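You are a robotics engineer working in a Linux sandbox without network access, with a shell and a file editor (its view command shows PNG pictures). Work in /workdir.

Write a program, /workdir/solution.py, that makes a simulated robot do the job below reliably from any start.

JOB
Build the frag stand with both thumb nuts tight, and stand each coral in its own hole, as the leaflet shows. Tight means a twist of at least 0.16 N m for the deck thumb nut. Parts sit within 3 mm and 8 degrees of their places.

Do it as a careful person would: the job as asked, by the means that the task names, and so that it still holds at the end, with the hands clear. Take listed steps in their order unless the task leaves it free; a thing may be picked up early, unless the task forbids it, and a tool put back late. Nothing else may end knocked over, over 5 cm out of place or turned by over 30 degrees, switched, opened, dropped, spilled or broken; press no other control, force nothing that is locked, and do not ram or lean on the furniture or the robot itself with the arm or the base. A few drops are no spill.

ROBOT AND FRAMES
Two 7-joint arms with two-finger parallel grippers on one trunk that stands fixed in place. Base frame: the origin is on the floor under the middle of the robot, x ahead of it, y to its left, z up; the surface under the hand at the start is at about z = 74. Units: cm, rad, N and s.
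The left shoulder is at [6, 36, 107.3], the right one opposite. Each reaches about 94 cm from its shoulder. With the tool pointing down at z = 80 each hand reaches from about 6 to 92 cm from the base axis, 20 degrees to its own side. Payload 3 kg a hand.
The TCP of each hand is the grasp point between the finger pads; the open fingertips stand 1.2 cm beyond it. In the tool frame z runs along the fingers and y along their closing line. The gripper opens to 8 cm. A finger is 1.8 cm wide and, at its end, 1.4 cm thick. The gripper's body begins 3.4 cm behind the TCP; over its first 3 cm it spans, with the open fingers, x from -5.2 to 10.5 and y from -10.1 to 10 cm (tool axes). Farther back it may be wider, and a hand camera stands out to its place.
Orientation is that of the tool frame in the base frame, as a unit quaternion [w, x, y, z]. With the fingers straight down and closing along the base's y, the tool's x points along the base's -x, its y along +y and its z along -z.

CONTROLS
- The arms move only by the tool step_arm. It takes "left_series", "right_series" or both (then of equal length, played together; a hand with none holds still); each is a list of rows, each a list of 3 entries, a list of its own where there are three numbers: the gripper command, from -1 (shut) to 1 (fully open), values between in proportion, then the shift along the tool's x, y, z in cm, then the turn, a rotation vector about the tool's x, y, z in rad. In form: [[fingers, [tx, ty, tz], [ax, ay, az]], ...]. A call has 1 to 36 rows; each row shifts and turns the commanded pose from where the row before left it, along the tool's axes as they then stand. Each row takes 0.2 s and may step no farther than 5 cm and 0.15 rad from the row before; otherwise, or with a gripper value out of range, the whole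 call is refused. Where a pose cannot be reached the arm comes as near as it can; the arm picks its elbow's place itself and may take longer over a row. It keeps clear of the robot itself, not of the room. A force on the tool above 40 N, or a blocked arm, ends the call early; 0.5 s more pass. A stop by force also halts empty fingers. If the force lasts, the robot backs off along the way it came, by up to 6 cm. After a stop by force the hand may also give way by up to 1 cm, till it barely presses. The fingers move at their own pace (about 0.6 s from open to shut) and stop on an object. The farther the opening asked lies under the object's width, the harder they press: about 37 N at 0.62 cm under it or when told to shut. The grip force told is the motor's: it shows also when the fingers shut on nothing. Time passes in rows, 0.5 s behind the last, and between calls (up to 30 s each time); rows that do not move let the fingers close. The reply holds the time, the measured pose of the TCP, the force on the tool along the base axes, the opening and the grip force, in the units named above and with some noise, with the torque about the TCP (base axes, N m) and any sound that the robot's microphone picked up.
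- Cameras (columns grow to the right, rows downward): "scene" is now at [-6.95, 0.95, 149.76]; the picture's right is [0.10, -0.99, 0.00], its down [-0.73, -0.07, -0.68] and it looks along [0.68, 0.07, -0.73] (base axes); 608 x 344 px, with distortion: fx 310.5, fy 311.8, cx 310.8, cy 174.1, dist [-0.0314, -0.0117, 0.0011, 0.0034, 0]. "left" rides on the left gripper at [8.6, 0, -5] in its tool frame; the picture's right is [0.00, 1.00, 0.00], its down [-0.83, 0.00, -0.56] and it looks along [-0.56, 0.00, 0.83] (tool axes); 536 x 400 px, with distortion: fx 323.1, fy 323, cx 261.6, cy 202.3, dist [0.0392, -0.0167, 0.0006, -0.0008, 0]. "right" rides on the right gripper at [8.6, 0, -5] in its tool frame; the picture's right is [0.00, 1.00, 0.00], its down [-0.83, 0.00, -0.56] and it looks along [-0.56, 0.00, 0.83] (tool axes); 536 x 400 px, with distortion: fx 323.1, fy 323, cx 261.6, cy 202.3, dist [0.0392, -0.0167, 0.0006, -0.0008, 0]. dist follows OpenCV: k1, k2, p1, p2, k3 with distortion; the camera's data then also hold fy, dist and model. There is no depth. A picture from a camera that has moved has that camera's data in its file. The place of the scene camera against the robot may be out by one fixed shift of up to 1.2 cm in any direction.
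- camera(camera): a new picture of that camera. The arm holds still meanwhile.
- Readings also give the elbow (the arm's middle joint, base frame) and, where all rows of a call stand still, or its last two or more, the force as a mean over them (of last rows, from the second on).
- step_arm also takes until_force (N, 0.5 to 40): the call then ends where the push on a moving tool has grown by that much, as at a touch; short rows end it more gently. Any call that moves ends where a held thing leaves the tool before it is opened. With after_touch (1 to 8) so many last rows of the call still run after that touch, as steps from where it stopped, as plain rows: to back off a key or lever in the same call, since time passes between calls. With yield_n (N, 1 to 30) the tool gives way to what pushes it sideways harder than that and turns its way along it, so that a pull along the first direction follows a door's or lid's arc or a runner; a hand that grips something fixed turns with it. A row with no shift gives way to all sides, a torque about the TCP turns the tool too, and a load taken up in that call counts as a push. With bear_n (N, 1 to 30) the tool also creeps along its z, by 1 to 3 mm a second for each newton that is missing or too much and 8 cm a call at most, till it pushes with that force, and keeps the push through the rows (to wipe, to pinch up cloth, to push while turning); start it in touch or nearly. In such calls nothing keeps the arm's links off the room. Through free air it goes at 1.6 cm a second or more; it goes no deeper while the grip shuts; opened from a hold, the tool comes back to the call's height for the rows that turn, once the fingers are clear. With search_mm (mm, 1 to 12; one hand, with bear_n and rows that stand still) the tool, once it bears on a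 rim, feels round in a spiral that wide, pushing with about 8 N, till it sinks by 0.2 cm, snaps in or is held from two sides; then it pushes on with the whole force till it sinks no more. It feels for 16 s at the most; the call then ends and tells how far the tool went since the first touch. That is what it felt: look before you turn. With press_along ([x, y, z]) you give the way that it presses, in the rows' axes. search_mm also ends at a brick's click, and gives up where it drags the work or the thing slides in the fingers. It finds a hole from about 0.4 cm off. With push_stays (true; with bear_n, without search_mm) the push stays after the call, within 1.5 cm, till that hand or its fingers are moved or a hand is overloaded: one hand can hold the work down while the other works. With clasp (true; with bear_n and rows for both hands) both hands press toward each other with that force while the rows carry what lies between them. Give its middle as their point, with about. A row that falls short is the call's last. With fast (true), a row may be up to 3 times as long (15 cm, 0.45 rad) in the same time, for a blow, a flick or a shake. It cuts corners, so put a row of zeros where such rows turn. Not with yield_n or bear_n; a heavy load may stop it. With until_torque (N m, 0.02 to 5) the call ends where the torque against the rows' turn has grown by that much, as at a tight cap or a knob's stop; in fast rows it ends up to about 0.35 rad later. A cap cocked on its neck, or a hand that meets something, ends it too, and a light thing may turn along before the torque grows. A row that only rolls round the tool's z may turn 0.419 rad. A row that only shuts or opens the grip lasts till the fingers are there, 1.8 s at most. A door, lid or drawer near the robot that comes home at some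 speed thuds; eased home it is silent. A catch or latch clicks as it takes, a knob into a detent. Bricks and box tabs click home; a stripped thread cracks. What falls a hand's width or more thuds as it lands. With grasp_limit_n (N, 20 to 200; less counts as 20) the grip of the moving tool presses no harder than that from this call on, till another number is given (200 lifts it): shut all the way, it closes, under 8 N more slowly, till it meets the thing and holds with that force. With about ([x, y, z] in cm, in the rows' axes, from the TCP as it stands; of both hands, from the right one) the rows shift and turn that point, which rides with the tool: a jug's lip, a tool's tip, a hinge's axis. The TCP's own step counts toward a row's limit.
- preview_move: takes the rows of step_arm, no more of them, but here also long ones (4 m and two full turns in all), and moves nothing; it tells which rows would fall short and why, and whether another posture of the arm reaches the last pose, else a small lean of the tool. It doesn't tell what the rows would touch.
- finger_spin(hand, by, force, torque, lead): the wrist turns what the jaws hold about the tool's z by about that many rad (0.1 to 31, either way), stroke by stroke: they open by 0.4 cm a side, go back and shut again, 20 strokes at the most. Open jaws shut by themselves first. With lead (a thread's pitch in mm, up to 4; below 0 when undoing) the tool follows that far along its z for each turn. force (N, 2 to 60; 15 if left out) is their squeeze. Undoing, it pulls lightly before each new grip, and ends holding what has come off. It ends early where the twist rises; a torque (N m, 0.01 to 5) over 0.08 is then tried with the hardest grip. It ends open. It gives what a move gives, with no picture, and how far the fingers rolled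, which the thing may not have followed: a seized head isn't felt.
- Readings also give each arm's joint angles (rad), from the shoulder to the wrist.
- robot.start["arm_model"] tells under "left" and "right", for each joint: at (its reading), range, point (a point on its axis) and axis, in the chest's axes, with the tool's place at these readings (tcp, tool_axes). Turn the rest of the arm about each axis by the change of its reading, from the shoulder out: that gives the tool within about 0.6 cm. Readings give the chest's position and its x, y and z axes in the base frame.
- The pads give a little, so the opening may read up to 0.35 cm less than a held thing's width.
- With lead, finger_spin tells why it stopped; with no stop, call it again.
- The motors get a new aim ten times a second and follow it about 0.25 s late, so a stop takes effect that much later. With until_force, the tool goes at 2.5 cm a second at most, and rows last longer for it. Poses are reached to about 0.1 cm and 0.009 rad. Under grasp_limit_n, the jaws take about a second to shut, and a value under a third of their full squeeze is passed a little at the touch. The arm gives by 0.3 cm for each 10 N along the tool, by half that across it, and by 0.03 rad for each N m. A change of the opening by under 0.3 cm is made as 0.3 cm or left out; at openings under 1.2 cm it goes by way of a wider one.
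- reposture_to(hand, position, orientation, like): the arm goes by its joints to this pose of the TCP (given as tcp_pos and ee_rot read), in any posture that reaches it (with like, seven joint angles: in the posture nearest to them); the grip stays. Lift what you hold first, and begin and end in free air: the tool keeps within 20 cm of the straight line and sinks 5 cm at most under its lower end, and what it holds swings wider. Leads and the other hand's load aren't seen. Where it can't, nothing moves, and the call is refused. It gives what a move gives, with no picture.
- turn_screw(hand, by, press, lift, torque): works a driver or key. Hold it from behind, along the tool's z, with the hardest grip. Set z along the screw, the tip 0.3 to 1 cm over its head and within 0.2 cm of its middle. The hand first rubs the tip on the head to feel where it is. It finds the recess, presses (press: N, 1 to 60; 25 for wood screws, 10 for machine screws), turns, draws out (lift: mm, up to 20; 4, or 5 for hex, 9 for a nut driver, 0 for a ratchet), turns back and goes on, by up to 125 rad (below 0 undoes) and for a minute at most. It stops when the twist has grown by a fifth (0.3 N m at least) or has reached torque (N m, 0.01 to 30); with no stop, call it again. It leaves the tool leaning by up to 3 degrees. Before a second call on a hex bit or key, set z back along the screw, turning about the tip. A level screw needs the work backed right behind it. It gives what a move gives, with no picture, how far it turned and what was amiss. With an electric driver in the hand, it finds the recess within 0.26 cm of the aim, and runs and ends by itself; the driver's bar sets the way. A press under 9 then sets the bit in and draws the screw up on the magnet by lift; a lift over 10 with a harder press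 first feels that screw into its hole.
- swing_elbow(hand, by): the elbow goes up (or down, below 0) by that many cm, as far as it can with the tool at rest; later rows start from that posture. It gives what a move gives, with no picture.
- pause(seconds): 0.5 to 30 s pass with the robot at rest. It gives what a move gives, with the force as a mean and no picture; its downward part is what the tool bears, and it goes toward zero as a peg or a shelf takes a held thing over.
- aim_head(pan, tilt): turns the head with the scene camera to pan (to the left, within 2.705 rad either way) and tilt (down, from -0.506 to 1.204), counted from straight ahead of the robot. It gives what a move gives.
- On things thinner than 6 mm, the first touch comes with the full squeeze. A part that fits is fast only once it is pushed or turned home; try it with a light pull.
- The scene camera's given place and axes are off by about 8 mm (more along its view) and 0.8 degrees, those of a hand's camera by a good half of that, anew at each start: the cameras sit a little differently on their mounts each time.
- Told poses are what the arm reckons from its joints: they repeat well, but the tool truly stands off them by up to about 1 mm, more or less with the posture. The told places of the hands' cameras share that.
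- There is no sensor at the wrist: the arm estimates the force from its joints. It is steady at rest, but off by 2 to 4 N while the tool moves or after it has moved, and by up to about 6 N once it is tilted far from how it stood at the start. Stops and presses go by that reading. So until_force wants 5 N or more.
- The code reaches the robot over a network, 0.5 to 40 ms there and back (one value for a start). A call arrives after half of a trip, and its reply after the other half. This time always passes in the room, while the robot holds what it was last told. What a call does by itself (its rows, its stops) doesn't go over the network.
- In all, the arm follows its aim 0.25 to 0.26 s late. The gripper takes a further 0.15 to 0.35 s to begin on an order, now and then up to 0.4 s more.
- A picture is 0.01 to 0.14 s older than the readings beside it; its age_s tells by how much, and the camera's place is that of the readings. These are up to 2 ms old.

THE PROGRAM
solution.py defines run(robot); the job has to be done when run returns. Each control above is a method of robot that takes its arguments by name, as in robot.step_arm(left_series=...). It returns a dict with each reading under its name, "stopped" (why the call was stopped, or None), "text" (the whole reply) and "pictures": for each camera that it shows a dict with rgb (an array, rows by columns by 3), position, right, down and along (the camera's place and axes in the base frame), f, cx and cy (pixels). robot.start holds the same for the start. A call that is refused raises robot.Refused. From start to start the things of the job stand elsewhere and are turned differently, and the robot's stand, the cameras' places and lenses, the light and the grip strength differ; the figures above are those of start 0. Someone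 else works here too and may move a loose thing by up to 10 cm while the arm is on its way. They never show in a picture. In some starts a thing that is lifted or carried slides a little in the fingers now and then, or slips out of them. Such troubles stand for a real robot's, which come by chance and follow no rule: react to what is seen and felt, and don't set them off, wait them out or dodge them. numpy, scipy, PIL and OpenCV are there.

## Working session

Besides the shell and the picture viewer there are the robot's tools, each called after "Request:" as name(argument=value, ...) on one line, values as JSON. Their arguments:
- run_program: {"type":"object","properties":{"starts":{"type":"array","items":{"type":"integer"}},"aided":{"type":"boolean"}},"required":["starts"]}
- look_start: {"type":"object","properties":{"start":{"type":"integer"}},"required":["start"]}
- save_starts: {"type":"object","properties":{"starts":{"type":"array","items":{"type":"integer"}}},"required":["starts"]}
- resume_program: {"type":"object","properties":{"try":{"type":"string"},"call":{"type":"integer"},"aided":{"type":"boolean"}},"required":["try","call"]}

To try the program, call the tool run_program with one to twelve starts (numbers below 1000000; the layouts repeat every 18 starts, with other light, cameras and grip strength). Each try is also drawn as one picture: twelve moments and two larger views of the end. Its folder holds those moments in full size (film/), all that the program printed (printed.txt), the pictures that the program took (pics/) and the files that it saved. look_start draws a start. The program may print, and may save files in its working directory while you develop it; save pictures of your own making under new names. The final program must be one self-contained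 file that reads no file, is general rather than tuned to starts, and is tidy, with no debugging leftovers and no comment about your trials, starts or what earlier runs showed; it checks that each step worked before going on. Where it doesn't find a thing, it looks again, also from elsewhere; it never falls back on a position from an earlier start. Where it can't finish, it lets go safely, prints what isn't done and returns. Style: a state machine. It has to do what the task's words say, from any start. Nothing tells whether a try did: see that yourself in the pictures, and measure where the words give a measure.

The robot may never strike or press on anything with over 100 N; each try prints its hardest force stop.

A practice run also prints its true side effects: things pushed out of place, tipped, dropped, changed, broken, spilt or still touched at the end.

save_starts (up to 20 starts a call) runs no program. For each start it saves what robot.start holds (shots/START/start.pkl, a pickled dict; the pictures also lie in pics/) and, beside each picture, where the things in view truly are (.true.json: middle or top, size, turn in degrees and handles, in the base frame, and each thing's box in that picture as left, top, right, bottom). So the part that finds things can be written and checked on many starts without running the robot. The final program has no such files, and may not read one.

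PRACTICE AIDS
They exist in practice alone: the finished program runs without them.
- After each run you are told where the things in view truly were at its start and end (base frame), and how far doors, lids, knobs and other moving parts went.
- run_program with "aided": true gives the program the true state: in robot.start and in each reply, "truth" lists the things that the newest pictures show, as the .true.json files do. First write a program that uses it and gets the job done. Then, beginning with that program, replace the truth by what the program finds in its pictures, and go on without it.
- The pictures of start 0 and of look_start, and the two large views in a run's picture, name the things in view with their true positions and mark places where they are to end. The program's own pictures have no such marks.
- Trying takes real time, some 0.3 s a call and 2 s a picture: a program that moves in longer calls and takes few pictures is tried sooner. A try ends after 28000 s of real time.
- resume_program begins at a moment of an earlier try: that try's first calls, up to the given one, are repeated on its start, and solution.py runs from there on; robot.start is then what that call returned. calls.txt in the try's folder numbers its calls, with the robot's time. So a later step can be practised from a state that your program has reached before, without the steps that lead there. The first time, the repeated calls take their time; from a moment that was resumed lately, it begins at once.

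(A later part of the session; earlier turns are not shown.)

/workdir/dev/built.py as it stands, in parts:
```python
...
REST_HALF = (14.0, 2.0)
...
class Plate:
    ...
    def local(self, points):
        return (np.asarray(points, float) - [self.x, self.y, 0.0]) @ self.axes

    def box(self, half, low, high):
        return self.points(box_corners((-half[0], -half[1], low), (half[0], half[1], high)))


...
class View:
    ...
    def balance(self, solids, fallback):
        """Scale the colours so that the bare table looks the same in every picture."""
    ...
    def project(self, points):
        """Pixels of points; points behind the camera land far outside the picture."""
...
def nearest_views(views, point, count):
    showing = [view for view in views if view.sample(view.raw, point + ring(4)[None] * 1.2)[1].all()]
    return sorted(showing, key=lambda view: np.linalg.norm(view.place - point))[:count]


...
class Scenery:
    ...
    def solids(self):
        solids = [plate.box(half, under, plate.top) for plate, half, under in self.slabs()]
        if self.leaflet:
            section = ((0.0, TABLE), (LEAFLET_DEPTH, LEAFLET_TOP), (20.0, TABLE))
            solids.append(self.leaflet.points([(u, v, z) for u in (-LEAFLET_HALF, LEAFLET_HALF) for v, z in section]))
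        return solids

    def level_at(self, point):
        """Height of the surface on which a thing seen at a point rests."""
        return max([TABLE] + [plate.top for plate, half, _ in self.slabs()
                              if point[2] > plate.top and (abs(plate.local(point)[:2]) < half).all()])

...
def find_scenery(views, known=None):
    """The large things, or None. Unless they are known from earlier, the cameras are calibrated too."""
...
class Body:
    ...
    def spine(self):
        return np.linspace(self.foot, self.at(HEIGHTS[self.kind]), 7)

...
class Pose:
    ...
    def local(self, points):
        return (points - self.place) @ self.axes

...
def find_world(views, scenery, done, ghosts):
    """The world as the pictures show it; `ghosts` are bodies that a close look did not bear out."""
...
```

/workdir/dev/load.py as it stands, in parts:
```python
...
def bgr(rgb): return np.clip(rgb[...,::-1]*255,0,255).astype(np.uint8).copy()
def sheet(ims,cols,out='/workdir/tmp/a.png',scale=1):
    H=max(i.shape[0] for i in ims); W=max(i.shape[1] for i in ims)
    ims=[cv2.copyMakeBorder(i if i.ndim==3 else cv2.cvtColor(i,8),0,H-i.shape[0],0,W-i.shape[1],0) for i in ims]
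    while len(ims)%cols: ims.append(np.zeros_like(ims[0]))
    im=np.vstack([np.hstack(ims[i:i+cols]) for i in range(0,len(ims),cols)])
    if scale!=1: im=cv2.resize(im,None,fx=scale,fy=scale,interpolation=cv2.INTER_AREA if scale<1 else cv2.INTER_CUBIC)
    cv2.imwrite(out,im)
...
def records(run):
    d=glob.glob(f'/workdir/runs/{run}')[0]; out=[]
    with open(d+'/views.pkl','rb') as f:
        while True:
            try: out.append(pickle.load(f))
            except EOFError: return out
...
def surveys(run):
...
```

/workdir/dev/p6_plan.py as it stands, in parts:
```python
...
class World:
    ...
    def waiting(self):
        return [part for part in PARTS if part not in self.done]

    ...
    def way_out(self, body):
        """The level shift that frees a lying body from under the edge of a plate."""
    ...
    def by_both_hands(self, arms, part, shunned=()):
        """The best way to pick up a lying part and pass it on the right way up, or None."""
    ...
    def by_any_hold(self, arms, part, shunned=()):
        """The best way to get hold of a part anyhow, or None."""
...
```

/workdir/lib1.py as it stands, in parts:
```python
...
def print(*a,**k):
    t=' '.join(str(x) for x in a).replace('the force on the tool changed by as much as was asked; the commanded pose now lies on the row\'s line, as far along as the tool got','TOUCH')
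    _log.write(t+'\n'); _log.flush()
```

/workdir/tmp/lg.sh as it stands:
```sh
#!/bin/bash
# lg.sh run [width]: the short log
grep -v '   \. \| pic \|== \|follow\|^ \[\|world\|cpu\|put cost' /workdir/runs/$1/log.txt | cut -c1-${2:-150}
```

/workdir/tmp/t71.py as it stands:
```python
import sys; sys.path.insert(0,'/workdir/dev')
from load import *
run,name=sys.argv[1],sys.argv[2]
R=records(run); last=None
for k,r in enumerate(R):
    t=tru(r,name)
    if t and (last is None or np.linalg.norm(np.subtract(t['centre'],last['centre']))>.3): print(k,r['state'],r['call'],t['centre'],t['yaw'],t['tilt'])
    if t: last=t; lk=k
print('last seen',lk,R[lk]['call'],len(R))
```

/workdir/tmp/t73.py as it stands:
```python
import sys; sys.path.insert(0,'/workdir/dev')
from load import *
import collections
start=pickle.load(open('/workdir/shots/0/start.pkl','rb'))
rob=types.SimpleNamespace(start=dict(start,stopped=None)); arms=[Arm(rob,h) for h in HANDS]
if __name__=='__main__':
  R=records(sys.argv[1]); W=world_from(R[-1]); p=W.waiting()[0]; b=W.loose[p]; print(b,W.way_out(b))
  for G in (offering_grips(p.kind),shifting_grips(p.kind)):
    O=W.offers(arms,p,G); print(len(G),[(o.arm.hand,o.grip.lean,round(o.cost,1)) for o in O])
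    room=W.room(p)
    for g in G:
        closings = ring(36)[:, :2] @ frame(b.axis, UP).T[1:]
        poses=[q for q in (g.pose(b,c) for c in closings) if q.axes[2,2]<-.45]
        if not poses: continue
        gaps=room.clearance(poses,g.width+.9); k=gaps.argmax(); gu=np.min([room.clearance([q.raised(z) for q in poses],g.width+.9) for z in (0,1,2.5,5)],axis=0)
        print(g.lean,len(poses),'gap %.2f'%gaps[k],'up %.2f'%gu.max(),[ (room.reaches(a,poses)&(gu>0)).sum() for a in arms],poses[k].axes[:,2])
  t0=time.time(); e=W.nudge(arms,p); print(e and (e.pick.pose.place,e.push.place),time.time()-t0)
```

Request:
run_program(starts=[148,165,169,158,161,162,163,160], aided=true)

```text
start 148: the program ran to its end; ended at 2624 s after 1881 calls; force stops 0; side effects: none; picture: runs/040_start148/film.png
truly, at the start (base frame, cm): frag stand base middle [68.7, -2.8, 78.3], turned -86.0 degrees; upper deck middle [51.1, -5.4, 76.2], turned -88.0 degrees; deck spacer middle [48.3, 33.3, 76.0], turned -106.0 degrees; deck spacer middle [56.8, -33.4, 76.0], turned 77.0 degrees; purple branch coral middle [57.2, -38.2, 77.3], turned 76.0 degrees; green branch coral middle [86.0, -39.2, 77.3], turned 135.0 degrees; pink branch coral middle [54.8, 27.2, 77.3], turned -95.0 degrees; blue branch coral middle [74.4, -21.0, 77.3], turned -63.0 degrees; yellow branch coral middle [80.7, -10.6, 77.3], turned 41.0 degrees; red dome coral middle [79.8, 26.3, 76.2], turned -135.0 degrees; green polyp coral middle [86.8, -26.5, 76.1], turned 120.0 degrees; teal dome coral middle [75.7, 34.0, 76.2], turned -47.0 degrees; orange polyp coral middle [57.6, 12.1, 76.1], turned 51.0 degrees; yellow dome coral middle [55.2, -24.4, 76.2], turned 75.0 degrees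; purple polyp coral middle [81.4, 12.2, 76.1], turned 141.0 degrees; deck thumb nut middle [62.4, 38.9, 74.8], turned -60.0 degrees
truly, at the end (base frame, cm): frag stand base middle [67.8, -1.8, 78.3], turned -87.0 degrees; upper deck middle [71.2, -1.5, 81.4], turned -87.0 degrees; deck spacer middle [70.6, 11.9, 79.0], turned 91.0 degrees; deck spacer middle [71.8, -15.0, 79.0], turned 87.0 degrees; purple branch coral middle [70.7, 7.6, 83.5], turned 141.0 degrees; green branch coral middle [70.9, 3.0, 83.5], turned -175.0 degrees; pink branch coral middle [71.1, -1.6, 83.5], turned -162.0 degrees; blue branch coral middle [71.3, -6.1, 83.5], turned 106.0 degrees; yellow branch coral middle [71.4, -10.7, 83.5], turned 160.0 degrees; red dome coral middle [99.1, 33.9, 75.5], turned -75.0 degrees; green polyp coral middle [86.8, -26.5, 76.1], turned 120.0 degrees; teal dome coral middle [75.7, 34.0, 76.2], turned -47.0 degrees; orange polyp coral middle [57.6, 12.1, 76.1], turned 51.0 degrees; yellow dome coral middle [55.2, -24.4, 76.2], turned 75.0 degrees; purple polyp coral middle [81.4, 12.2, 76.1], turned 141.0 degrees; deck thumb nut middle [70.5, 11.9, 82.6], turned -101.0 degrees
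lift: the left arm did not get there: chaos: the held thing left the tool
lift: the left arm did not get there: chaos: the held thing left the tool
carry: the right arm did not get there: chaos: the held thing left the tool
carry: the right arm did not get there: chaos: the held thing left the tool
lift: the right arm did not get there: chaos: the held thing left the tool
approach: the red dome coral is not where it was
take: the left hand does not hold the red dome coral as it should
choose: the red dome coral cannot be found or got at
Not done: red dome coral, green polyp coral, teal dome coral, orange polyp coral, yellow dome coral, purple polyp coral.

start 165: the program ran to its end; ended at 1463 s after 1038 calls; force stops 0; side effects: none; picture: runs/040_start165/film.png
truly, at the start (base frame, cm): frag stand base middle [60.3, 2.9, 78.3], turned -88.0 degrees; upper deck middle [49.9, 4.5, 76.2], turned -88.0 degrees; deck spacer middle [79.4, 21.1, 76.0], turned 97.0 degrees; deck spacer middle [44.0, 1.9, 76.0], turned 140.0 degrees; purple branch coral middle [48.9, -21.5, 77.3], turned 136.0 degrees; green branch coral middle [71.3, -6.9, 77.3], turned 33.0 degrees; pink branch coral middle [66.0, 42.0, 77.3], turned -143.0 degrees; blue branch coral middle [78.3, -1.3, 77.3], turned -112.0 degrees; yellow branch coral middle [79.2, -25.7, 77.3], turned 42.0 degrees; red dome coral middle [50.8, 27.3, 76.2], turned 179.0 degrees; green polyp coral middle [79.6, -7.7, 76.1], turned -48.0 degrees; teal dome coral middle [70.8, 5.9, 76.2], turned -67.0 degrees; orange polyp coral middle [43.6, 18.0, 76.1], turned -7.0 degrees; yellow dome coral middle [58.4, -33.0, 76.2], turned -81.0 degrees; purple polyp coral middle [86.7, 36.2,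 76.1], turned 21.0 degrees; deck thumb nut middle [51.4, 33.8, 74.8], turned 118.0 degrees
truly, at the end (base frame, cm): frag stand base middle [60.2, 1.6, 78.3], turned -87.0 degrees; upper deck middle [63.5, 1.9, 81.4], turned -87.0 degrees; deck spacer middle [62.7, 15.3, 79.0], turned 125.0 degrees; deck spacer middle [64.3, -11.6, 79.0], turned 122.0 degrees; purple branch coral middle [62.9, 11.0, 83.5], turned 168.0 degrees; green branch coral middle [63.2, 6.4, 83.5], turned -14.0 degrees; pink branch coral middle [63.4, 1.9, 83.5], turned -61.0 degrees; blue branch coral middle [63.8, -2.7, 83.5], turned -40.0 degrees; yellow branch coral middle [64.0, -7.2, 83.5], turned 84.0 degrees; red dome coral middle [55.9, 13.5, 77.6], turned 171.0 degrees; green polyp coral middle [56.0, 8.6, 77.5], turned -30.0 degrees; teal dome coral middle [56.4, 3.9, 77.6], turned 127.0 degrees; orange polyp coral middle [56.6, -0.9, 77.5], turned -27.0 degrees; yellow dome coral middle [56.9, -5.8, 77.6], turned -60.0 degrees; purple polyp coral middle [57.1, -10.6, 77.5], turned 51.0 degrees; deck thumb nut middle [62.7, 15.3, 82.6], turned 79.0 degrees
lift: the left hand did not come up freely: chaos: the held thing left the tool
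lift: the left arm did not get there: chaos: the held thing left the tool
lift: the left hand did not come up freely: chaos: the held thing left the tool
carry: the right arm did not get there: chaos: the held thing left the tool
carry: the right arm did not get there: chaos: the held thing left the tool
The stand is built and every coral stands in its hole.

start 169: the program ran to its end; ended at 1468 s after 1094 calls; force stops 0; side effects: none; picture: runs/040_start169/film.png
truly, at the start (base frame, cm): frag stand base middle [66.4, -15.5, 78.3], turned -94.0 degrees; upper deck middle [50.6, -18.8, 76.2], turned -96.0 degrees; deck spacer middle [47.2, 15.6, 76.0], turned -48.0 degrees; deck spacer middle [58.4, -59.0, 76.0], turned -5.0 degrees; purple branch coral middle [49.5, -41.3, 77.3], turned 81.0 degrees; green branch coral middle [50.3, -55.4, 77.3], turned 50.0 degrees; pink branch coral middle [53.7, 2.0, 77.3], turned 112.0 degrees; blue branch coral middle [74.6, -31.0, 77.3], turned 79.0 degrees; yellow branch coral middle [54.3, -49.2, 77.3], turned -7.0 degrees; red dome coral middle [65.3, 3.3, 76.2], turned 2.0 degrees; green polyp coral middle [67.9, -51.6, 76.1], turned 74.0 degrees; teal dome coral middle [54.2, 14.2, 76.2], turned -130.0 degrees; orange polyp coral middle [51.5, 23.9, 76.1], turned -72.0 degrees; yellow dome coral middle [76.5, -47.5, 76.2], turned -54.0 degrees; purple polyp coral middle [81.6, -2.5, 76.1], turned 67.0 degrees; deck thumb nut middle [65.9, 25.0, 74.8], turned -37.0 degrees
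truly, at the end (base frame, cm): frag stand base middle [66.1, -15.6, 78.3], turned -94.0 degrees; upper deck middle [69.5, -15.8, 81.4], turned -94.0 degrees; deck spacer middle [70.4, -2.4, 79.0], turned -81.0 degrees; deck spacer middle [68.5, -29.3, 79.0], turned 42.0 degrees; purple branch coral middle [70.0, -6.7, 83.5], turned 151.0 degrees; green branch coral middle [69.7, -11.2, 83.5], turned 105.0 degrees; pink branch coral middle [69.4, -15.8, 83.5], turned 91.0 degrees; blue branch coral middle [69.2, -20.3, 83.5], turned 60.0 degrees; yellow branch coral middle [68.9, -24.9, 83.5], turned 4.0 degrees; red dome coral middle [63.3, -3.4, 77.6], turned 68.0 degrees; green polyp coral middle [63.0, -8.1, 77.5], turned 136.0 degrees; teal dome coral middle [62.5, -12.8, 77.6], turned -73.0 degrees; orange polyp coral middle [62.2, -17.7, 77.5], turned -102.0 degrees; yellow dome coral middle [62.0, -22.5, 77.6], turned -29.0 degrees; purple polyp coral middle [61.5, -27.4, 77.5], turned 67.0 degrees; deck thumb nut middle [70.4, -2.4, 82.6], turned -77.0 degrees
lift: the left hand did not come up freely: chaos: the held thing left the tool
approach: the black spacer is not where it was
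lift: the right arm did not get there: chaos: the held thing left the tool
lift: the right arm did not get there: chaos: the held thing left the tool
lift: the left hand did not come up freely: chaos: the held thing left the tool
pass_on: the left arm did not get there: stopped in row 3 (left hand): the held thing left the tool; the commanded pose is now the measured one
lift: the left arm did not get there: stopped in row 2 (left hand): the held thing left the tool; the commanded pose is now the measured one
carry: the right arm did not get there: chaos: the held thing left the tool
The stand is built and every coral stands in its hole.

start 158: the program ran to its end; ended at 1319 s after 990 calls; force stops 0; side effects: none; picture: runs/040_start158/film.png
truly, at the start (base frame, cm): frag stand base middle [63.0, -0.7, 78.3], turned -86.0 degrees; upper deck middle [50.8, -0.1, 76.2], turned -92.0 degrees; deck spacer middle [62.4, 36.3, 76.0], turned -80.0 degrees; deck spacer middle [62.0, -39.3, 76.0], turned 37.0 degrees; purple branch coral middle [76.1, -36.4, 77.3], turned -134.0 degrees; green branch coral middle [76.8, -24.9, 77.3], turned -90.0 degrees; pink branch coral middle [76.0, 13.3, 75.2], turned 168.0 degrees; blue branch coral middle [50.9, -25.1, 77.3], turned -42.0 degrees; yellow branch coral middle [78.3, -7.9, 77.3], turned -45.0 degrees; red dome coral middle [72.1, 41.5, 76.2], turned -7.0 degrees; green polyp coral middle [59.0, -34.4, 76.1], turned 20.0 degrees; teal dome coral middle [53.2, 36.6, 76.2], turned -21.0 degrees; orange polyp coral middle [47.4, 25.7, 76.1], turned 91.0 degrees; yellow dome coral middle [83.2, -26.9, 76.2], turned -146.0 degrees; purple polyp coral middle [77.5, -2.1, 76.1], turned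 -64.0 degrees; deck thumb nut middle [79.3, 4.0, 74.8], turned 174.0 degrees
truly, at the end (base frame, cm): frag stand base middle [63.1, -1.1, 78.3], turned -86.0 degrees; upper deck middle [66.3, -0.9, 81.4], turned -85.0 degrees; deck spacer middle [65.3, 12.5, 79.0], turned -91.0 degrees; deck spacer middle [67.4, -14.3, 79.0], turned 57.0 degrees; purple branch coral middle [65.5, 8.2, 83.5], turned -43.0 degrees; green branch coral middle [65.9, 3.6, 83.5], turned -19.0 degrees; pink branch coral middle [66.3, -0.9, 83.5], turned -83.0 degrees; blue branch coral middle [66.7, -5.5, 83.5], turned -10.0 degrees; yellow branch coral middle [67.0, -10.0, 83.5], turned -65.0 degrees; red dome coral middle [58.4, 10.6, 77.6], turned 43.0 degrees; green polyp coral middle [58.7, 5.8, 77.5], turned 89.0 degrees; teal dome coral middle [59.2, 1.0, 77.6], turned 89.0 degrees; orange polyp coral middle [59.5, -3.7, 77.5], turned 59.0 degrees; yellow dome coral middle [60.0, -8.7, 77.6], turned -124.0 degrees; purple polyp coral middle [60.4, -13.3, 77.5], turned -13.0 degrees; deck thumb nut middle [65.3, 12.6, 82.6], turned 163.0 degrees
carry: the left arm did not get there: chaos: the held thing left the tool
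carry: the right arm did not get there: chaos: the held thing left the tool
carry: the left arm did not get there: chaos: the held thing left the tool
carry: the left arm did not get there: chaos: the held thing left the tool
carry: the left arm did not get there: stopped in row 7 (left hand): the held thing left the tool; the commanded pose is now the measured one
The stand is built and every coral stands in its hole.

start 161: the program ran to its end; ended at 1480 s after 1025 calls; force stops 0; side effects: none; picture: runs/040_start161/film.png
truly, at the start (base frame, cm): frag stand base middle [61.6, 3.2, 78.3], turned -80.0 degrees; upper deck middle [50.3, 1.3, 76.2], turned -82.0 degrees; deck spacer middle [48.0, 33.0, 76.0], turned 98.0 degrees; deck spacer middle [45.6, -9.2, 76.0], turned -76.0 degrees; purple branch coral middle [57.1, -40.3, 77.3], turned 143.0 degrees; green branch coral middle [77.7, -25.3, 77.3], turned 67.0 degrees; pink branch coral middle [80.9, 25.0, 77.3], turned -35.0 degrees; blue branch coral middle [72.6, 0.8, 77.3], turned 58.0 degrees; yellow branch coral middle [81.8, -6.3, 77.3], turned 173.0 degrees; red dome coral middle [54.3, 39.3, 76.2], turned 173.0 degrees; green polyp coral middle [52.8, -35.1, 76.1], turned -123.0 degrees; teal dome coral middle [43.0, 22.2, 76.2], turned -168.0 degrees; orange polyp coral middle [77.9, 35.8, 75.5], turned 94.0 degrees; yellow dome coral middle [58.4, -32.7, 75.5], turned 102.0 degrees; purple polyp coral middle [73.9, 12.2, 76.1], turned -111.0 degrees; deck thumb nut middle [57.6, 21.5, 74.8], turned 7.0 degrees
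truly, at the end (base frame, cm): frag stand base middle [61.0, 3.1, 78.3], turned -83.0 degrees; upper deck middle [64.3, 3.5, 81.4], turned -83.0 degrees; deck spacer middle [66.0, -9.8, 79.0], turned -88.0 degrees; purple branch coral middle [63.1, 12.5, 83.5], turned -169.0 degrees; green branch coral middle [63.7, 8.0, 83.5], turned 125.0 degrees; pink branch coral middle [64.3, 3.6, 83.5], turned -66.0 degrees; blue branch coral middle [64.9, -1.0, 83.5], turned -14.0 degrees; yellow branch coral middle [65.4, -5.6, 83.5], turned -162.0 degrees; red dome coral middle [55.8, 14.6, 77.6], turned 74.0 degrees; green polyp coral middle [56.4, 9.9, 77.5], turned -87.0 degrees; teal dome coral middle [57.0, 5.1, 77.6], turned -98.0 degrees; orange polyp coral middle [57.6, 0.3, 77.5], turned 176.0 degrees; yellow dome coral middle [58.3, -4.6, 77.6], turned -162.0 degrees; purple polyp coral middle [58.8, -9.2, 77.5], turned 160.0 degrees; deck thumb nut middle [62.6, 16.9, 82.6], turned -2.0 degrees; deck thumb nut middle [66.0, -9.9, 82.6], turned 129.0 degrees
carry: the left arm did not get there: chaos: the held thing left the tool
carry: the left arm did not get there: chaos: the held thing left the tool
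lift: the right hand did not come up freely: chaos: the held thing left the tool
lift: the right hand did not come up freely: chaos: the held thing left the tool
The stand is built and every coral stands in its hole.

start 162: the program ran to its end; ended at 1430 s after 1044 calls; force stops 0; side effects: none; picture: runs/040_start162/film.png
truly, at the start (base frame, cm): frag stand base middle [68.7, 6.7, 78.3], turned -66.0 degrees; upper deck middle [51.5, 2.1, 76.2], turned -87.0 degrees; deck spacer middle [55.2, 42.7, 76.0], turned -155.0 degrees; deck spacer middle [46.5, -1.0, 76.0], turned 99.0 degrees; purple branch coral middle [83.6, -20.1, 77.3], turned -142.0 degrees; green branch coral middle [64.2, -14.4, 77.3], turned 150.0 degrees; pink branch coral middle [78.8, 31.0, 77.3], turned -120.0 degrees; blue branch coral middle [58.5, -37.1, 77.3], turned -151.0 degrees; yellow branch coral middle [51.4, -16.9, 77.3], turned -61.0 degrees; red dome coral middle [52.1, 22.2, 76.2], turned -117.0 degrees; green polyp coral middle [72.8, -13.3, 76.1], turned -105.0 degrees; teal dome coral middle [48.2, 28.0, 76.2], turned 102.0 degrees; orange polyp coral middle [53.8, 28.0, 76.1], turned -169.0 degrees; yellow dome coral middle [50.9, -22.4, 76.2], turned 19.0 degrees; purple polyp coral middle [81.1, 39.4, 76.1], turned -93.0 degrees; deck thumb nut middle [78.4, 44.8, 74.8], turned 36.0 degrees
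truly, at the end (base frame, cm): frag stand base middle [68.6, 6.5, 78.3], turned -66.0 degrees; upper deck middle [71.7, 8.0, 81.4], turned -66.0 degrees; deck spacer middle [66.2, 20.3, 79.0], turned 175.0 degrees; deck spacer middle [77.1, -4.4, 79.0], turned -39.0 degrees; purple branch coral middle [67.9, 16.4, 83.5], turned -153.0 degrees; green branch coral middle [69.7, 12.1, 83.5], turned 160.0 degrees; pink branch coral middle [71.7, 7.9, 83.5], turned -140.0 degrees; blue branch coral middle [73.6, 3.7, 83.5], turned -20.0 degrees; yellow branch coral middle [75.4, -0.6, 83.5], turned -99.0 degrees; red dome coral middle [60.3, 16.1, 77.6], turned -138.0 degrees; green polyp coral middle [62.2, 11.7, 77.5], turned -126.0 degrees; teal dome coral middle [64.2, 7.3, 77.6], turned 151.0 degrees; orange polyp coral middle [66.1, 2.9, 77.5], turned -88.0 degrees; yellow dome coral middle [68.1, -1.6, 77.6], turned 139.0 degrees; purple polyp coral middle [70.0, -6.0, 77.5], turned -123.0 degrees; deck thumb nut middle [66.2, 20.2, 82.6], turned -3.0 degrees
carry: the right arm did not get there: chaos: the held thing left the tool
carry: the right arm did not get there: chaos: the held thing left the tool
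carry: the right arm did not get there: chaos: the held thing left the tool
carry: the left arm did not get there: chaos: the held thing left the tool
carry: the right arm did not get there: stopped in row 7 (right hand): the held thing left the tool; the commanded pose is now the measured one
The stand is built and every coral stands in its hole.

start 163: the program ran to its end; ended at 1253 s after 964 calls; force stops 0; side effects: none; picture: runs/040_start163/film.png
truly, at the start (base frame, cm): frag stand base middle [55.3, -9.8, 78.3], turned -74.0 degrees; upper deck middle [41.1, -12.1, 76.2], turned -80.0 degrees; deck spacer middle [70.9, 3.3, 76.0], turned 119.0 degrees; deck spacer middle [48.1, -38.3, 76.0], turned -4.0 degrees; purple branch coral middle [44.1, -45.9, 77.3], turned -97.0 degrees; green branch coral middle [71.8, -33.6, 77.3], turned -129.0 degrees; pink branch coral middle [41.6, 13.0, 77.3], turned -8.0 degrees; blue branch coral middle [51.3, -46.0, 77.3], turned 84.0 degrees; yellow branch coral middle [42.2, -36.4, 77.3], turned -83.0 degrees; red dome coral middle [39.0, 7.4, 76.2], turned 31.0 degrees; green polyp coral middle [69.8, -23.1, 76.1], turned 97.0 degrees; teal dome coral middle [39.5, 24.4, 76.2], turned 23.0 degrees; orange polyp coral middle [68.7, 10.3, 76.1], turned 81.0 degrees; yellow dome coral middle [57.0, -45.2, 76.2], turned 72.0 degrees; purple polyp coral middle [50.8, 34.2, 76.1], turned 163.0 degrees; deck thumb nut middle [62.4, 9.7, 74.8], turned 1.0 degrees
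truly, at the end (base frame, cm): frag stand base middle [55.1, -9.6, 78.3], turned -74.0 degrees; upper deck middle [58.2, -8.6, 81.4], turned -74.0 degrees; deck spacer middle [54.5, 4.3, 79.0], turned 121.0 degrees; deck spacer middle [62.0, -21.6, 79.0], turned -3.0 degrees; purple branch coral middle [55.6, 0.2, 83.5], turned 21.0 degrees; green branch coral middle [57.0, -4.2, 83.5], turned 145.0 degrees; pink branch coral middle [58.2, -8.6, 83.5], turned -68.0 degrees; blue branch coral middle [59.5, -13.0, 83.5], turned 124.0 degrees; yellow branch coral middle [60.8, -17.6, 83.5], turned -63.0 degrees; red dome coral middle [48.1, 0.9, 77.6], turned 48.0 degrees; green polyp coral middle [49.4, -3.7, 77.5], turned 161.0 degrees; teal dome coral middle [50.8, -8.3, 77.6], turned 43.0 degrees; orange polyp coral middle [52.2, -13.0, 77.5], turned 51.0 degrees; yellow dome coral middle [53.5, -17.6, 77.6], turned 112.0 degrees; purple polyp coral middle [54.9, -22.2, 77.5], turned 123.0 degrees; deck thumb nut middle [54.4, 4.3, 82.6], turned -137.0 degrees
carry: the right arm did not get there: chaos: the held thing left the tool
carry: the right arm did not get there: chaos: the held thing left the tool
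carry: the right arm did not get there: chaos: the held thing left the tool
carry: the right arm did not get there: chaos: the held thing left the tool
carry: the left arm did not get there: chaos: the held thing left the tool
The stand is built and every coral stands in its hole.

start 160: the program ran to its end; ended at 823 s after 543 calls; force stops 0; side effects: none; picture: runs/040_start160/film.png
truly, at the start (base frame, cm): frag stand base middle [52.9, 3.1, 78.3], turned -88.0 degrees; upper deck middle [37.9, 6.2, 76.2], turned -83.0 degrees; deck spacer middle [38.8, 38.7, 76.0], turned -18.0 degrees; deck spacer middle [45.9, -21.6, 76.0], turned 66.0 degrees; purple branch coral middle [74.2, -25.2, 77.3], turned 151.0 degrees; green branch coral middle [38.4, -13.0, 77.3], turned -82.0 degrees; pink branch coral middle [67.9, 12.2, 77.3], turned -81.0 degrees; blue branch coral middle [47.1, -31.7, 77.3], turned -105.0 degrees; yellow branch coral middle [66.9, -6.9, 77.3], turned 126.0 degrees; red dome coral middle [65.1, 33.8, 76.2], turned 21.0 degrees; green polyp coral middle [67.4, -15.0, 76.1], turned 176.0 degrees; teal dome coral middle [65.2, 24.1, 76.2], turned -66.0 degrees; orange polyp coral middle [41.1, 28.7, 76.1], turned -58.0 degrees; yellow dome coral middle [66.6, 6.4, 76.2], turned 180.0 degrees; purple polyp coral middle [69.6, 44.1, 76.1], turned 163.0 degrees; deck thumb nut middle [51.6, 41.8, 74.8], turned 25.0 degrees
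truly, at the end (base frame, cm): frag stand base middle [52.8, 3.0, 78.3], turned -88.0 degrees; upper deck middle [56.1, 3.2, 81.4], turned -88.0 degrees; deck spacer middle [55.6, 16.6, 79.0], turned 26.0 degrees; purple branch coral middle [55.6, 12.4, 83.5], turned -178.0 degrees; green branch coral middle [40.7, -4.4, 75.6], turned -107.0 degrees; pink branch coral middle [67.9, 12.2, 77.3], turned -81.0 degrees; blue branch coral middle [47.1, -31.7, 77.3], turned -105.0 degrees; yellow branch coral middle [66.9, -6.9, 77.3], turned 126.0 degrees; red dome coral middle [65.1, 33.8, 76.2], turned 21.0 degrees; green polyp coral middle [67.4, -15.0, 76.1], turned 176.0 degrees; teal dome coral middle [65.2, 24.1, 76.2], turned -66.0 degrees; orange polyp coral middle [41.1, 28.7, 76.1], turned -58.0 degrees; yellow dome coral middle [66.6, 6.4, 76.2], turned 180.0 degrees; purple polyp coral middle [69.6, 44.1, 76.1], turned 163.0 degrees; deck thumb nut middle [55.6, 16.6, 82.6], turned -23.0 degrees; deck thumb nut middle [56.6, -10.4, 82.6], turned -170.0 degrees
carry: the left arm did not get there: chaos: the held thing left the tool
lift: the left arm did not get there: chaos: the held thing left the tool
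carry: the right arm did not get there: chaos: the held thing left the tool
choose: the green branch coral cannot be found or got at
Not done: green branch coral, pink branch coral, blue branch coral, yellow branch coral, red dome coral, green polyp coral, teal dome coral, orange polyp coral, yellow dome coral, purple polyp coral.
```

```bash
cd /workdir; cp tmp/clean_v1.py solution.py; tmp/lg.sh 040_start148 | grep "plan\|TROUBLE\|CHAOS" | cut -c1-140 | head -70; cd tmp; python3 t71.py 040_start148 "red dome coral" | cut -c1-160 | tail -12
```

```text
  45.1 c40    plan blue nut right lean 10 cost 0.6 open 4.0 at [ 84.92 -20.65  74.  ] tilt 0 ('TABLE', array([53., 18., 74.]))
  99.5 c63    plan black spacer left lean 0 cost 0.2 open 3.75 at [48.27 33.27 74.  ] tilt 0 home
 121.8 c76 ## CHAOS drop black spacer lift 1 2
 124.4 c78 !! TROUBLE lift the left arm did not get there: chaos: the held thing left the tool score 1.0 share None hshare 0.7
 155.0 c108    plan black spacer left lean -90 cost 1.0 open 3.75 at [50.11 43.32 75.07] tilt 91 MEET
 269.5 c177    plan black spacer right lean -90 cost 1.5 open 3.75 at [49.95 -4.32 77.62] tilt 90 MEET
 358.2 c225    plan black spacer left lean 0 cost 0.5 open 3.75 at [ 59. -18.  74.] tilt 0 home
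 399.8 c249    plan black spacer right lean 0 cost 0.3 open 3.75 at [ 56.69 -33.45  74.  ] tilt 0 home
 435.7 c280    plan white deck right lean 0 cost 0.0 open 6.6 at [51.11 -5.48 75.8 ] tilt 0 home
 458.6 c303    plan blue nut left lean 0 cost 0.2 open 4.0 at [62.39 38.8  74.  ] tilt 0 home
 474.5 c316 ## CHAOS drop blue nut lift 0 2
 477.2 c318 !! TROUBLE lift the left arm did not get there: chaos: the held thing left the tool score 0.9 share 0.71 hshare 0.7
 507.4 c348    plan blue nut left lean 0 cost 1.5 open 4.0 at [62.5  38.75 74.  ] tilt 0 home
 645.0 c420    plan blue nut right lean 0 cost 0.7 open 4.0 at [52.97 17.95 74.  ] tilt 0 home
 772.1 c491    plan purple branch coral right lean 0 cost 0.1 open 4.45 at [ 57.16 -38.24  74.  ] tilt 0 home
 798.3 c517    plan green branch coral right lean -10 cost 0.4 open 4.45 at [ 86.15 -39.37  74.  ] tilt 0 home
 826.7 c542    plan pink branch coral left lean 0 cost 0.3 open 4.45 at [54.87 27.15 74.  ] tilt 0 home
 856.9 c568    plan blue branch coral right lean -20 cost 1.0 open 4.45 at [ 74.41 -20.97  74.  ] tilt 0 home
 875.3 c583 ## CHAOS drop blue branch coral carry 2 11
 878.5 c585 !! TROUBLE carry the right arm did not get there: chaos: the held thing left the tool score 0.87 share 0.77 hshare 0.64
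 908.8 c615    plan blue branch coral right lean 20 cost 1.3 open 4.45 at [ 74.69 -20.78  74.  ] tilt 0 home
 937.3 c630 ## CHAOS drop blue branch coral carry 3 11
 941.8 c632 !! TROUBLE carry the right arm did not get there: chaos: the held thing left the tool score 0.91 share 0.77 hshare 0.64
 968.6 c661    plan blue branch coral right lean -146 cost 0.9 open 7.608727366506571 at [ 69.94 -20.57  75.94] tilt 101 SHIFT
1043.7 c714    plan blue branch coral right lean -105 cost 1.0 open 5.5791295892538155 at [ 67.87 -21.96  76.06] tilt 102 SHIFT
1112.9 c766    plan blue branch coral right lean -106 cost 1.0 open 5.613351910607895 at [ 67.66 -23.26  76.07] tilt 104 SHIFT
1179.3 c818    plan blue branch coral right lean -106 cost 1.0 open 5.9415413090125995 at [ 67.24 -22.98  76.01] tilt 103 SHIFT
1246.5 c871    plan blue branch coral right lean -99 cost 1.0 open 5.591258248430249 at [ 66.75 -23.34  76.06] tilt 104 SHIFT
1315.8 c923    plan blue branch coral right lean -105 cost 1.0 open 5.524209075343952 at [ 66.29 -22.82  76.01] tilt 102 SHIFT
1386.9 c976    plan blue branch coral right lean -106 cost 1.1 open 5.569674555027175 at [ 66.04 -23.45  76.06] tilt 103 SHIFT
1458.0 c1030    plan blue branch coral right lean -113 cost 1.1 open 5.640273602388914 at [ 65.75 -22.86  76.06] tilt 103 SHIFT
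1528.5 c1082    plan blue branch coral right lean -99 cost 1.1 open 5.653085744183306 at [ 65.4  -23.39  76.09] tilt 104 SHIFT
1594.4 c1134    plan blue branch coral right lean -106 cost 1.2 open 6.222049598599526 at [ 64.78 -22.59  76.02] tilt 103 SHIFT
1663.1 c1187    plan blue branch coral right lean 131 cost 0.9 open 5.048755814411562 at [ 64.15 -23.23  76.03] tilt 103 SHIFT
1731.0 c1238    plan blue branch coral right lean 130 cost 0.8 open 5.040561386006129 at [ 63.89 -23.08  76.02] tilt 102 SHIFT
1799.5 c1289    plan blue branch coral right lean 129 cost 0.8 open 5.033212411368936 at [ 63.67 -23.14  75.97] tilt 101 SHIFT
1867.0 c1341    plan blue branch coral right lean -104 cost 1.0 open 5.575558148785985 at [ 63.5  -23.17  76.01] tilt 102 SHIFT
1932.7 c1392    plan blue branch coral right lean 130 cost 0.8 open 5.038425956281255 at [ 63.21 -22.95  76.01] tilt 102 SHIFT
2000.6 c1443    plan blue branch coral right lean -104 cost 1.0 open 5.625139232033403 at [ 63.04 -22.78  76.04] tilt 102 SHIFT
2067.3 c1495    plan blue branch coral right lean -104 cost 1.0 open 5.617340373175265 at [ 62.68 -22.59  75.98] tilt 101 SHIFT
2135.7 c1546    plan blue branch coral right lean -111 cost 0.9 open 6.201117960909208 at [ 62.26 -22.3   75.93] tilt 101 SHIFT
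2208.2 c1597    plan blue branch coral right lean -111 cost 0.8 open 5.665484683311467 at [ 61.61 -22.2   75.96] tilt 101 SHIFT
2278.3 c1648    plan blue branch coral right lean 130 cost 2.2 open 1.98 at [ 61.22 -21.86  75.95] tilt 101 MEET
2346.4 c1700    plan blue branch coral left lean 0 cost 0.1 open 4.45 at [61.33 26.14 74.8 ] tilt 0 home
2372.1 c1723    plan yellow branch coral right lean 0 cost 0.5 open 4.45 at [ 80.64 -10.81  74.  ] tilt 0 home
2389.6 c1736 ## CHAOS drop yellow branch coral lift 0 2
2392.2 c1738 !! TROUBLE lift the right arm did not get there: chaos: the held thing left the tool score 0.89 share 0.75 hshare 0.69
2426.2 c1768    plan yellow branch coral right lean 10 cost 1.4 open 4.45 at [ 80.74 -10.71  74.  ] tilt 0 home
2473.4 c1794    plan red dome coral left lean 0 cost 0.3 open 4.45 at [79.9  26.22 74.  ] tilt 0 home
2480.7 c1799 !! TROUBLE approach the red dome coral is not where it was score 0.0 share 0.77 hshare 0.58
2511.3 c1827    plan red dome coral left lean -74 cost 1.2 open 4.487940773134671 at [91.1  28.62 76.34] tilt 114 SHIFT
2555.1 c1847 !! TROUBLE take the left hand does not hold the red dome coral as it should score 0.94 share 0.77 hshare 0.58
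0 survey 2 [79.8, 26.3, 76.2] -135.0 0
584 approach 1799 [89.9, 30.3, 75.5] -90.0 108
605 survey 1855 [99.1, 33.9, 75.5] -75.0 109
last seen 620 1877 621
```

```bash
cd /workdir/tmp; cat t70.py; python3 t70.py 040_start160 "green branch coral" 1
```

```text
import sys; sys.path.insert(0,'/workdir/dev')
from load import *
run,name=sys.argv[1],sys.argv[2]
R=records(run); ims=[]
for first,V,w,truth in surveys(run)[-int(sys.argv[3]):]:
    t=truth.get(name); print(first,t and [(x['centre'],x['yaw'],x['tilt']) for x in t])
    if t:
        c=np.array(t[0]['centre']); ims+=[crop(v,c,[],cm=12,size=360) for v in nearest_views(V,c,4)]
sheet(ims,4)
116 [([40.7, -4.4, 75.6], -107.0, 88)]
```

View /workdir/tmp/a.png

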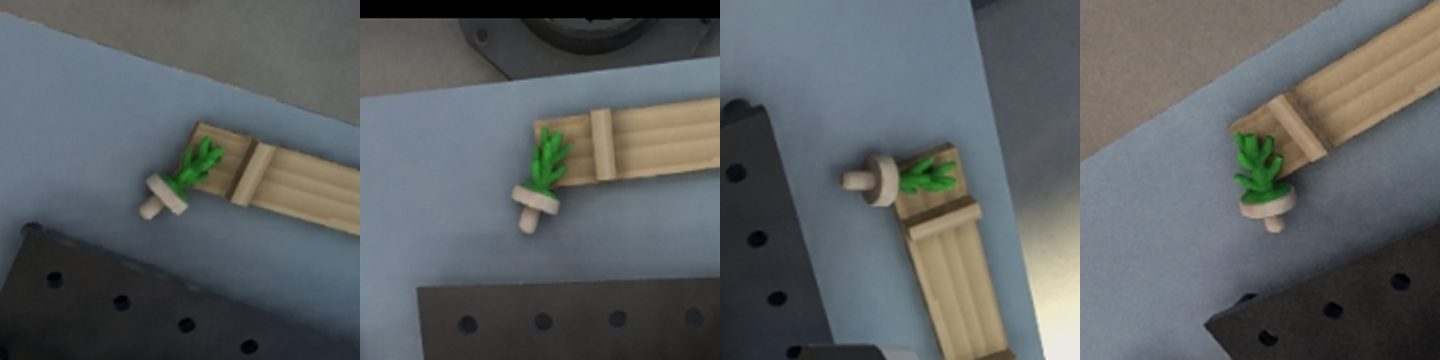

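```bash
cd /workdir/tmp; grep "world" -A1 ../runs/040_start160/log.txt | tail -2 | cut -c1-1100; cat > t81.py <<'E'
from t73 import *
R=records('040_start160'); first,V,w,truth=surveys('040_start160')[-1]
sc=find_scenery(V,w.scenery)
for v in V: v.balance(sc.solids(),v.gain)
W=find_world(V,sc,w.done,[]); p=W.waiting()[0]; b=W.loose[p]; print(b,b.middle,W.way_out(b),sc.level_at(b.middle),sc.rest.local(b.spine()))
pickle.dump(W,open('w160.pkl','wb'))
print(W.by_both_hands(arms,p),W.by_any_hold(arms,p))
ims=[]
for v in nearest_views(V,sc.rest.middle,4):
    im=bgr(v.rgb)
    for z,c in((74,(0,0,255)),(75.8,(255,0,0))): cv2.polylines(im,[np.round(v.project(sc.rest.box(REST_HALF,z,z)[[0,2,6,4]])).astype(np.int32)],True,c)
    ims.append(im)
sheet(ims,2)
E
python3 t81.py; n=$(grep -n "== shed" ../runs/040_start148/log.txt | sed -n 3p | cut -d: -f1); sed -n "$((n-6)),$((n+10))p" ../runs/040_start148/log.txt | cut -c1-170; n=$(grep -n "does not hold the red" ../runs/040_start148/log.txt | cut -d: -f1);  sed -n "$((n-18)),${n}p" ../runs/040_start148/log.txt | cut -c1-170
```

```text
 787.1 c539    world Scenery(base=Plate(x=(52.80088365560519), y=(2.9881095335950123), yaw=(-1.5350700180396817), top=77.0), deck=Plate(x=(56.09877787052291), y=(3.1059812741109023), yaw=(-1.5350700180396817), top=81.8), racks=[Plate(x=(53.55230620439127), y=(29.73350720179797), yaw=0.1066602949895293, top=76.4), Plate(x=(59.2085263605849), y=(-22.931144810087446), yaw=0.10655178307256322, top=76.4)], leaflet=Plate(x=(76.39999999999982), y=(-0.3999999999989541), yaw=(-1.3089969389957472), top=101.0), rest=Plate(x=(37.958215241866334), y=(6.2220493398245935), yaw=(-1.4549298316606682), top=75.8)) done 6 mounts [array([ 0.09, -0.2 , -1.82, -0.47, -0.59, -0.26]), array([-0.29,  0.5 , -0.42, -0.23,  0.67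, -0.  ])] 
 [('red dome cor', array([65.13, 33.81, 74.  ]), 0.0), ('orange polyp', array([41.09, 28.64, 74.  ]), 0.0), ('yellow branc', array([67.03, -6.98, 74.  ]), 0.0), ('yellow dome ', array([66.65,  6.39, 74.  ]), 0.0), ('green branch', array([43.72, -5.47, 75.71]), 1.7), ('green polyp ', array([ 67.45, -14.97,  74.  ]), 0.0), ('teal dome co', array([65.23, 24.09, 74.  ]), 0.0), ('blue branch ', array([ 47.15, -31.73,  74.  ]), 0.0), ('purple polyp', array([69.7 , 44.05, 74.  ]), 0.0), ('pink branch ', array([67.92, 12.09, 74.  ]), 0.0)]
Body(kind='branch', colour='green', foot=array([43.72, -5.47, 75.71]), axis=array([-0.94,  0.34, -0.08])) [40.64 -4.34 75.43] [4.26 0.5  0.  ] 74.0 [[12.28  4.37 75.71]
 [11.79  3.4  75.62]
 [11.3   2.42 75.52]
 [10.8   1.44 75.43]
 [10.31  0.46 75.34]
 [ 9.82 -0.52 75.24]
 [ 9.32 -1.5  75.15]]
None None
1071.2 c731    . step r n4 p[66.47, -20.24, 75.39] f[0.0, 0.2, 0.8] tz-0.22 w5.61 q7 -1.189 q3 0.3 {'until_force': 8.0}  
1072.8 c732    . step r n1 p[66.47, -20.23, 75.4] f[0.0, 0.1, 0.7] tz-0.22 w2.73 q7 -1.189 q3 0.3   
1072.8 c732 == lift blue branch coral
1074.2 c733    . step r n4 p[66.49, -21.65, 75.63] f[0.1, 0.5, -0.7] tz-0.2 w2.73 q7 -1.211 q3 0.3 {'until_force': 10.0}  
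1075.7 c734    . step r n5 p[66.48, -21.72, 78.14] f[0.1, -0.4, -2.2] tz-0.23 w2.73 q7 -1.22 q3 0.3 {'until_force': 12.0}  
1076.6 c735    . step r n2 p[66.44, -21.72, 82.6] f[-0.4, 0.4, -0.8] tz-0.1 w2.73 q7 -1.236 q3 0.3   
1076.6 c735 == shed blue branch coral
1084.4 c736    . step r n36 p[66.51, -21.59, 75.41] f[0.6, 0.8, 1.7] tz-0.14 w2.73 q7 -1.208 q3 0.3 {'until_force': 5.0} stopped in row 36 (right hand): TOUCH 
1085.5 c737    . step r n7 p[66.5, -21.59, 75.41] f[0.4, 0.8, 1.7] tz-0.15 w2.73 q7 -1.208 q3 0.3 {'until_force': 5.0} stopped in row 3 (right hand): TOUCH 
1086.6 c738    . step r n1 p[66.51, -21.59, 75.41] f[0.5, 0.8, 1.7] tz-0.15 w3.72 q7 -1.208 q3 0.3   
1088.1 c739    . step r n5 p[66.5, -21.56, 77.86] f[0.3, 0.4, -1.1] tz-0.26 w3.72 q7 -1.213 q3 0.3 {'until_force': 12.0}  
1089.1 c740    . step r n2 p[66.45, -21.68, 82.36] f[1.3, 0.7, -1.3] tz-0.28 w3.72 q7 -1.23 q3 0.3   
1089.1 c740 == survey 
1092.0 c742    . step r n12 p[37.88, -49.86, 107.92] f[2.3, 1.0, -0.2] tz-0.25 w3.72 q7 -0.452 q3 0.1   
1094.4 c743    . step l n3 p[43.95, 40.03, 108.04] f[-0.8, -0.2, -0.5] tz0.25 w8.0 q7 -0.099 q3 0.1 r n3 p[43.95, -39.93, 107.99] f[1.4, 0.1, 0.7] tz-0.22 w8.0 q7 -0.164 
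1094.4 c744    pic 192 left
1094.4 c745    pic 193 right
2511.3 c1827 == approach red dome coral
2524.4 c1829    . step r n11 p[37.95, -50.17, 107.96] f[0.7, 2.0, 1.6] tz-0.33 w7.94 q7 -0.155 q3 -0.4   
2529.1 c1831    . step l n17 p[84.71, 29.64, 84.86] f[-1.4, 0.3, 0.5] tz0.28 w4.5 q7 1.454 q3 0.2   
2529.1 c1832    pic 601 left
2536.9 c1834    . step l n36 p[87.62, 30.75, 84.89] f[-1.9, 0.1, -0.5] tz0.19 w4.5 q7 -2.381 q3 0.7   
2538.7 c1835    . step l n6 p[88.14, 31.12, 84.87] f[-0.6, 0.4, 0.2] tz0.07 w4.5 q7 -2.974 q3 0.7   
2538.7 c1836    pic 602 left
2546.5 c1838    . step l n36 p[88.89, 31.98, 83.21] f[-0.2, 0.4, 1.5] tz0.21 w4.5 q7 0.775 q3 0.3   
2548.6 c1839    . step l n6 p[89.09, 32.15, 82.81] f[-1.1, -0.7, -0.5] tz0.29 w4.5 q7 1.56 q3 0.1   
2548.6 c1840    pic 603 left
2548.6 c1841    sight ok score 0.93 err [-0.03 -0.   -0.24] tilt 114/109 yaw -103.0
2548.6 c1841 == take red dome coral
2551.4 c1842    . step l n5 p[88.97, 32.24, 77.91] f[-1.3, 1.2, 0.7] tz0.09 w4.5 q7 1.574 q3 0.1 {'until_force': 10.0}  
2551.4 c1843    pic 604 left
2551.4 c1844    sight ok score 0.94 err [-0.04 -0.01 -0.21] tilt 114/109 yaw -103.0
2552.4 c1845    . step l n1 p[88.88, 32.27, 77.24] f[-0.6, -0.4, 1.4] tz0.19 w4.5 q7 1.567 q3 0.1   
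2553.7 c1846    . step l n4 p[88.88, 32.27, 75.76] f[-0.8, -0.2, 1.8] tz0.25 w4.5 q7 1.566 q3 0.1 {'until_force': 8.0}  
2555.1 c1847    . step l n1 p[88.88, 32.27, 75.77] f[-0.6, 0.2, 0.5] tz0.23 w0.0 q7 1.566 q3 0.1   
2555.1 c1847 !! TROUBLE take the left hand does not hold the red dome coral as it should score 0.94 share 0.77 hshare 0.58
```

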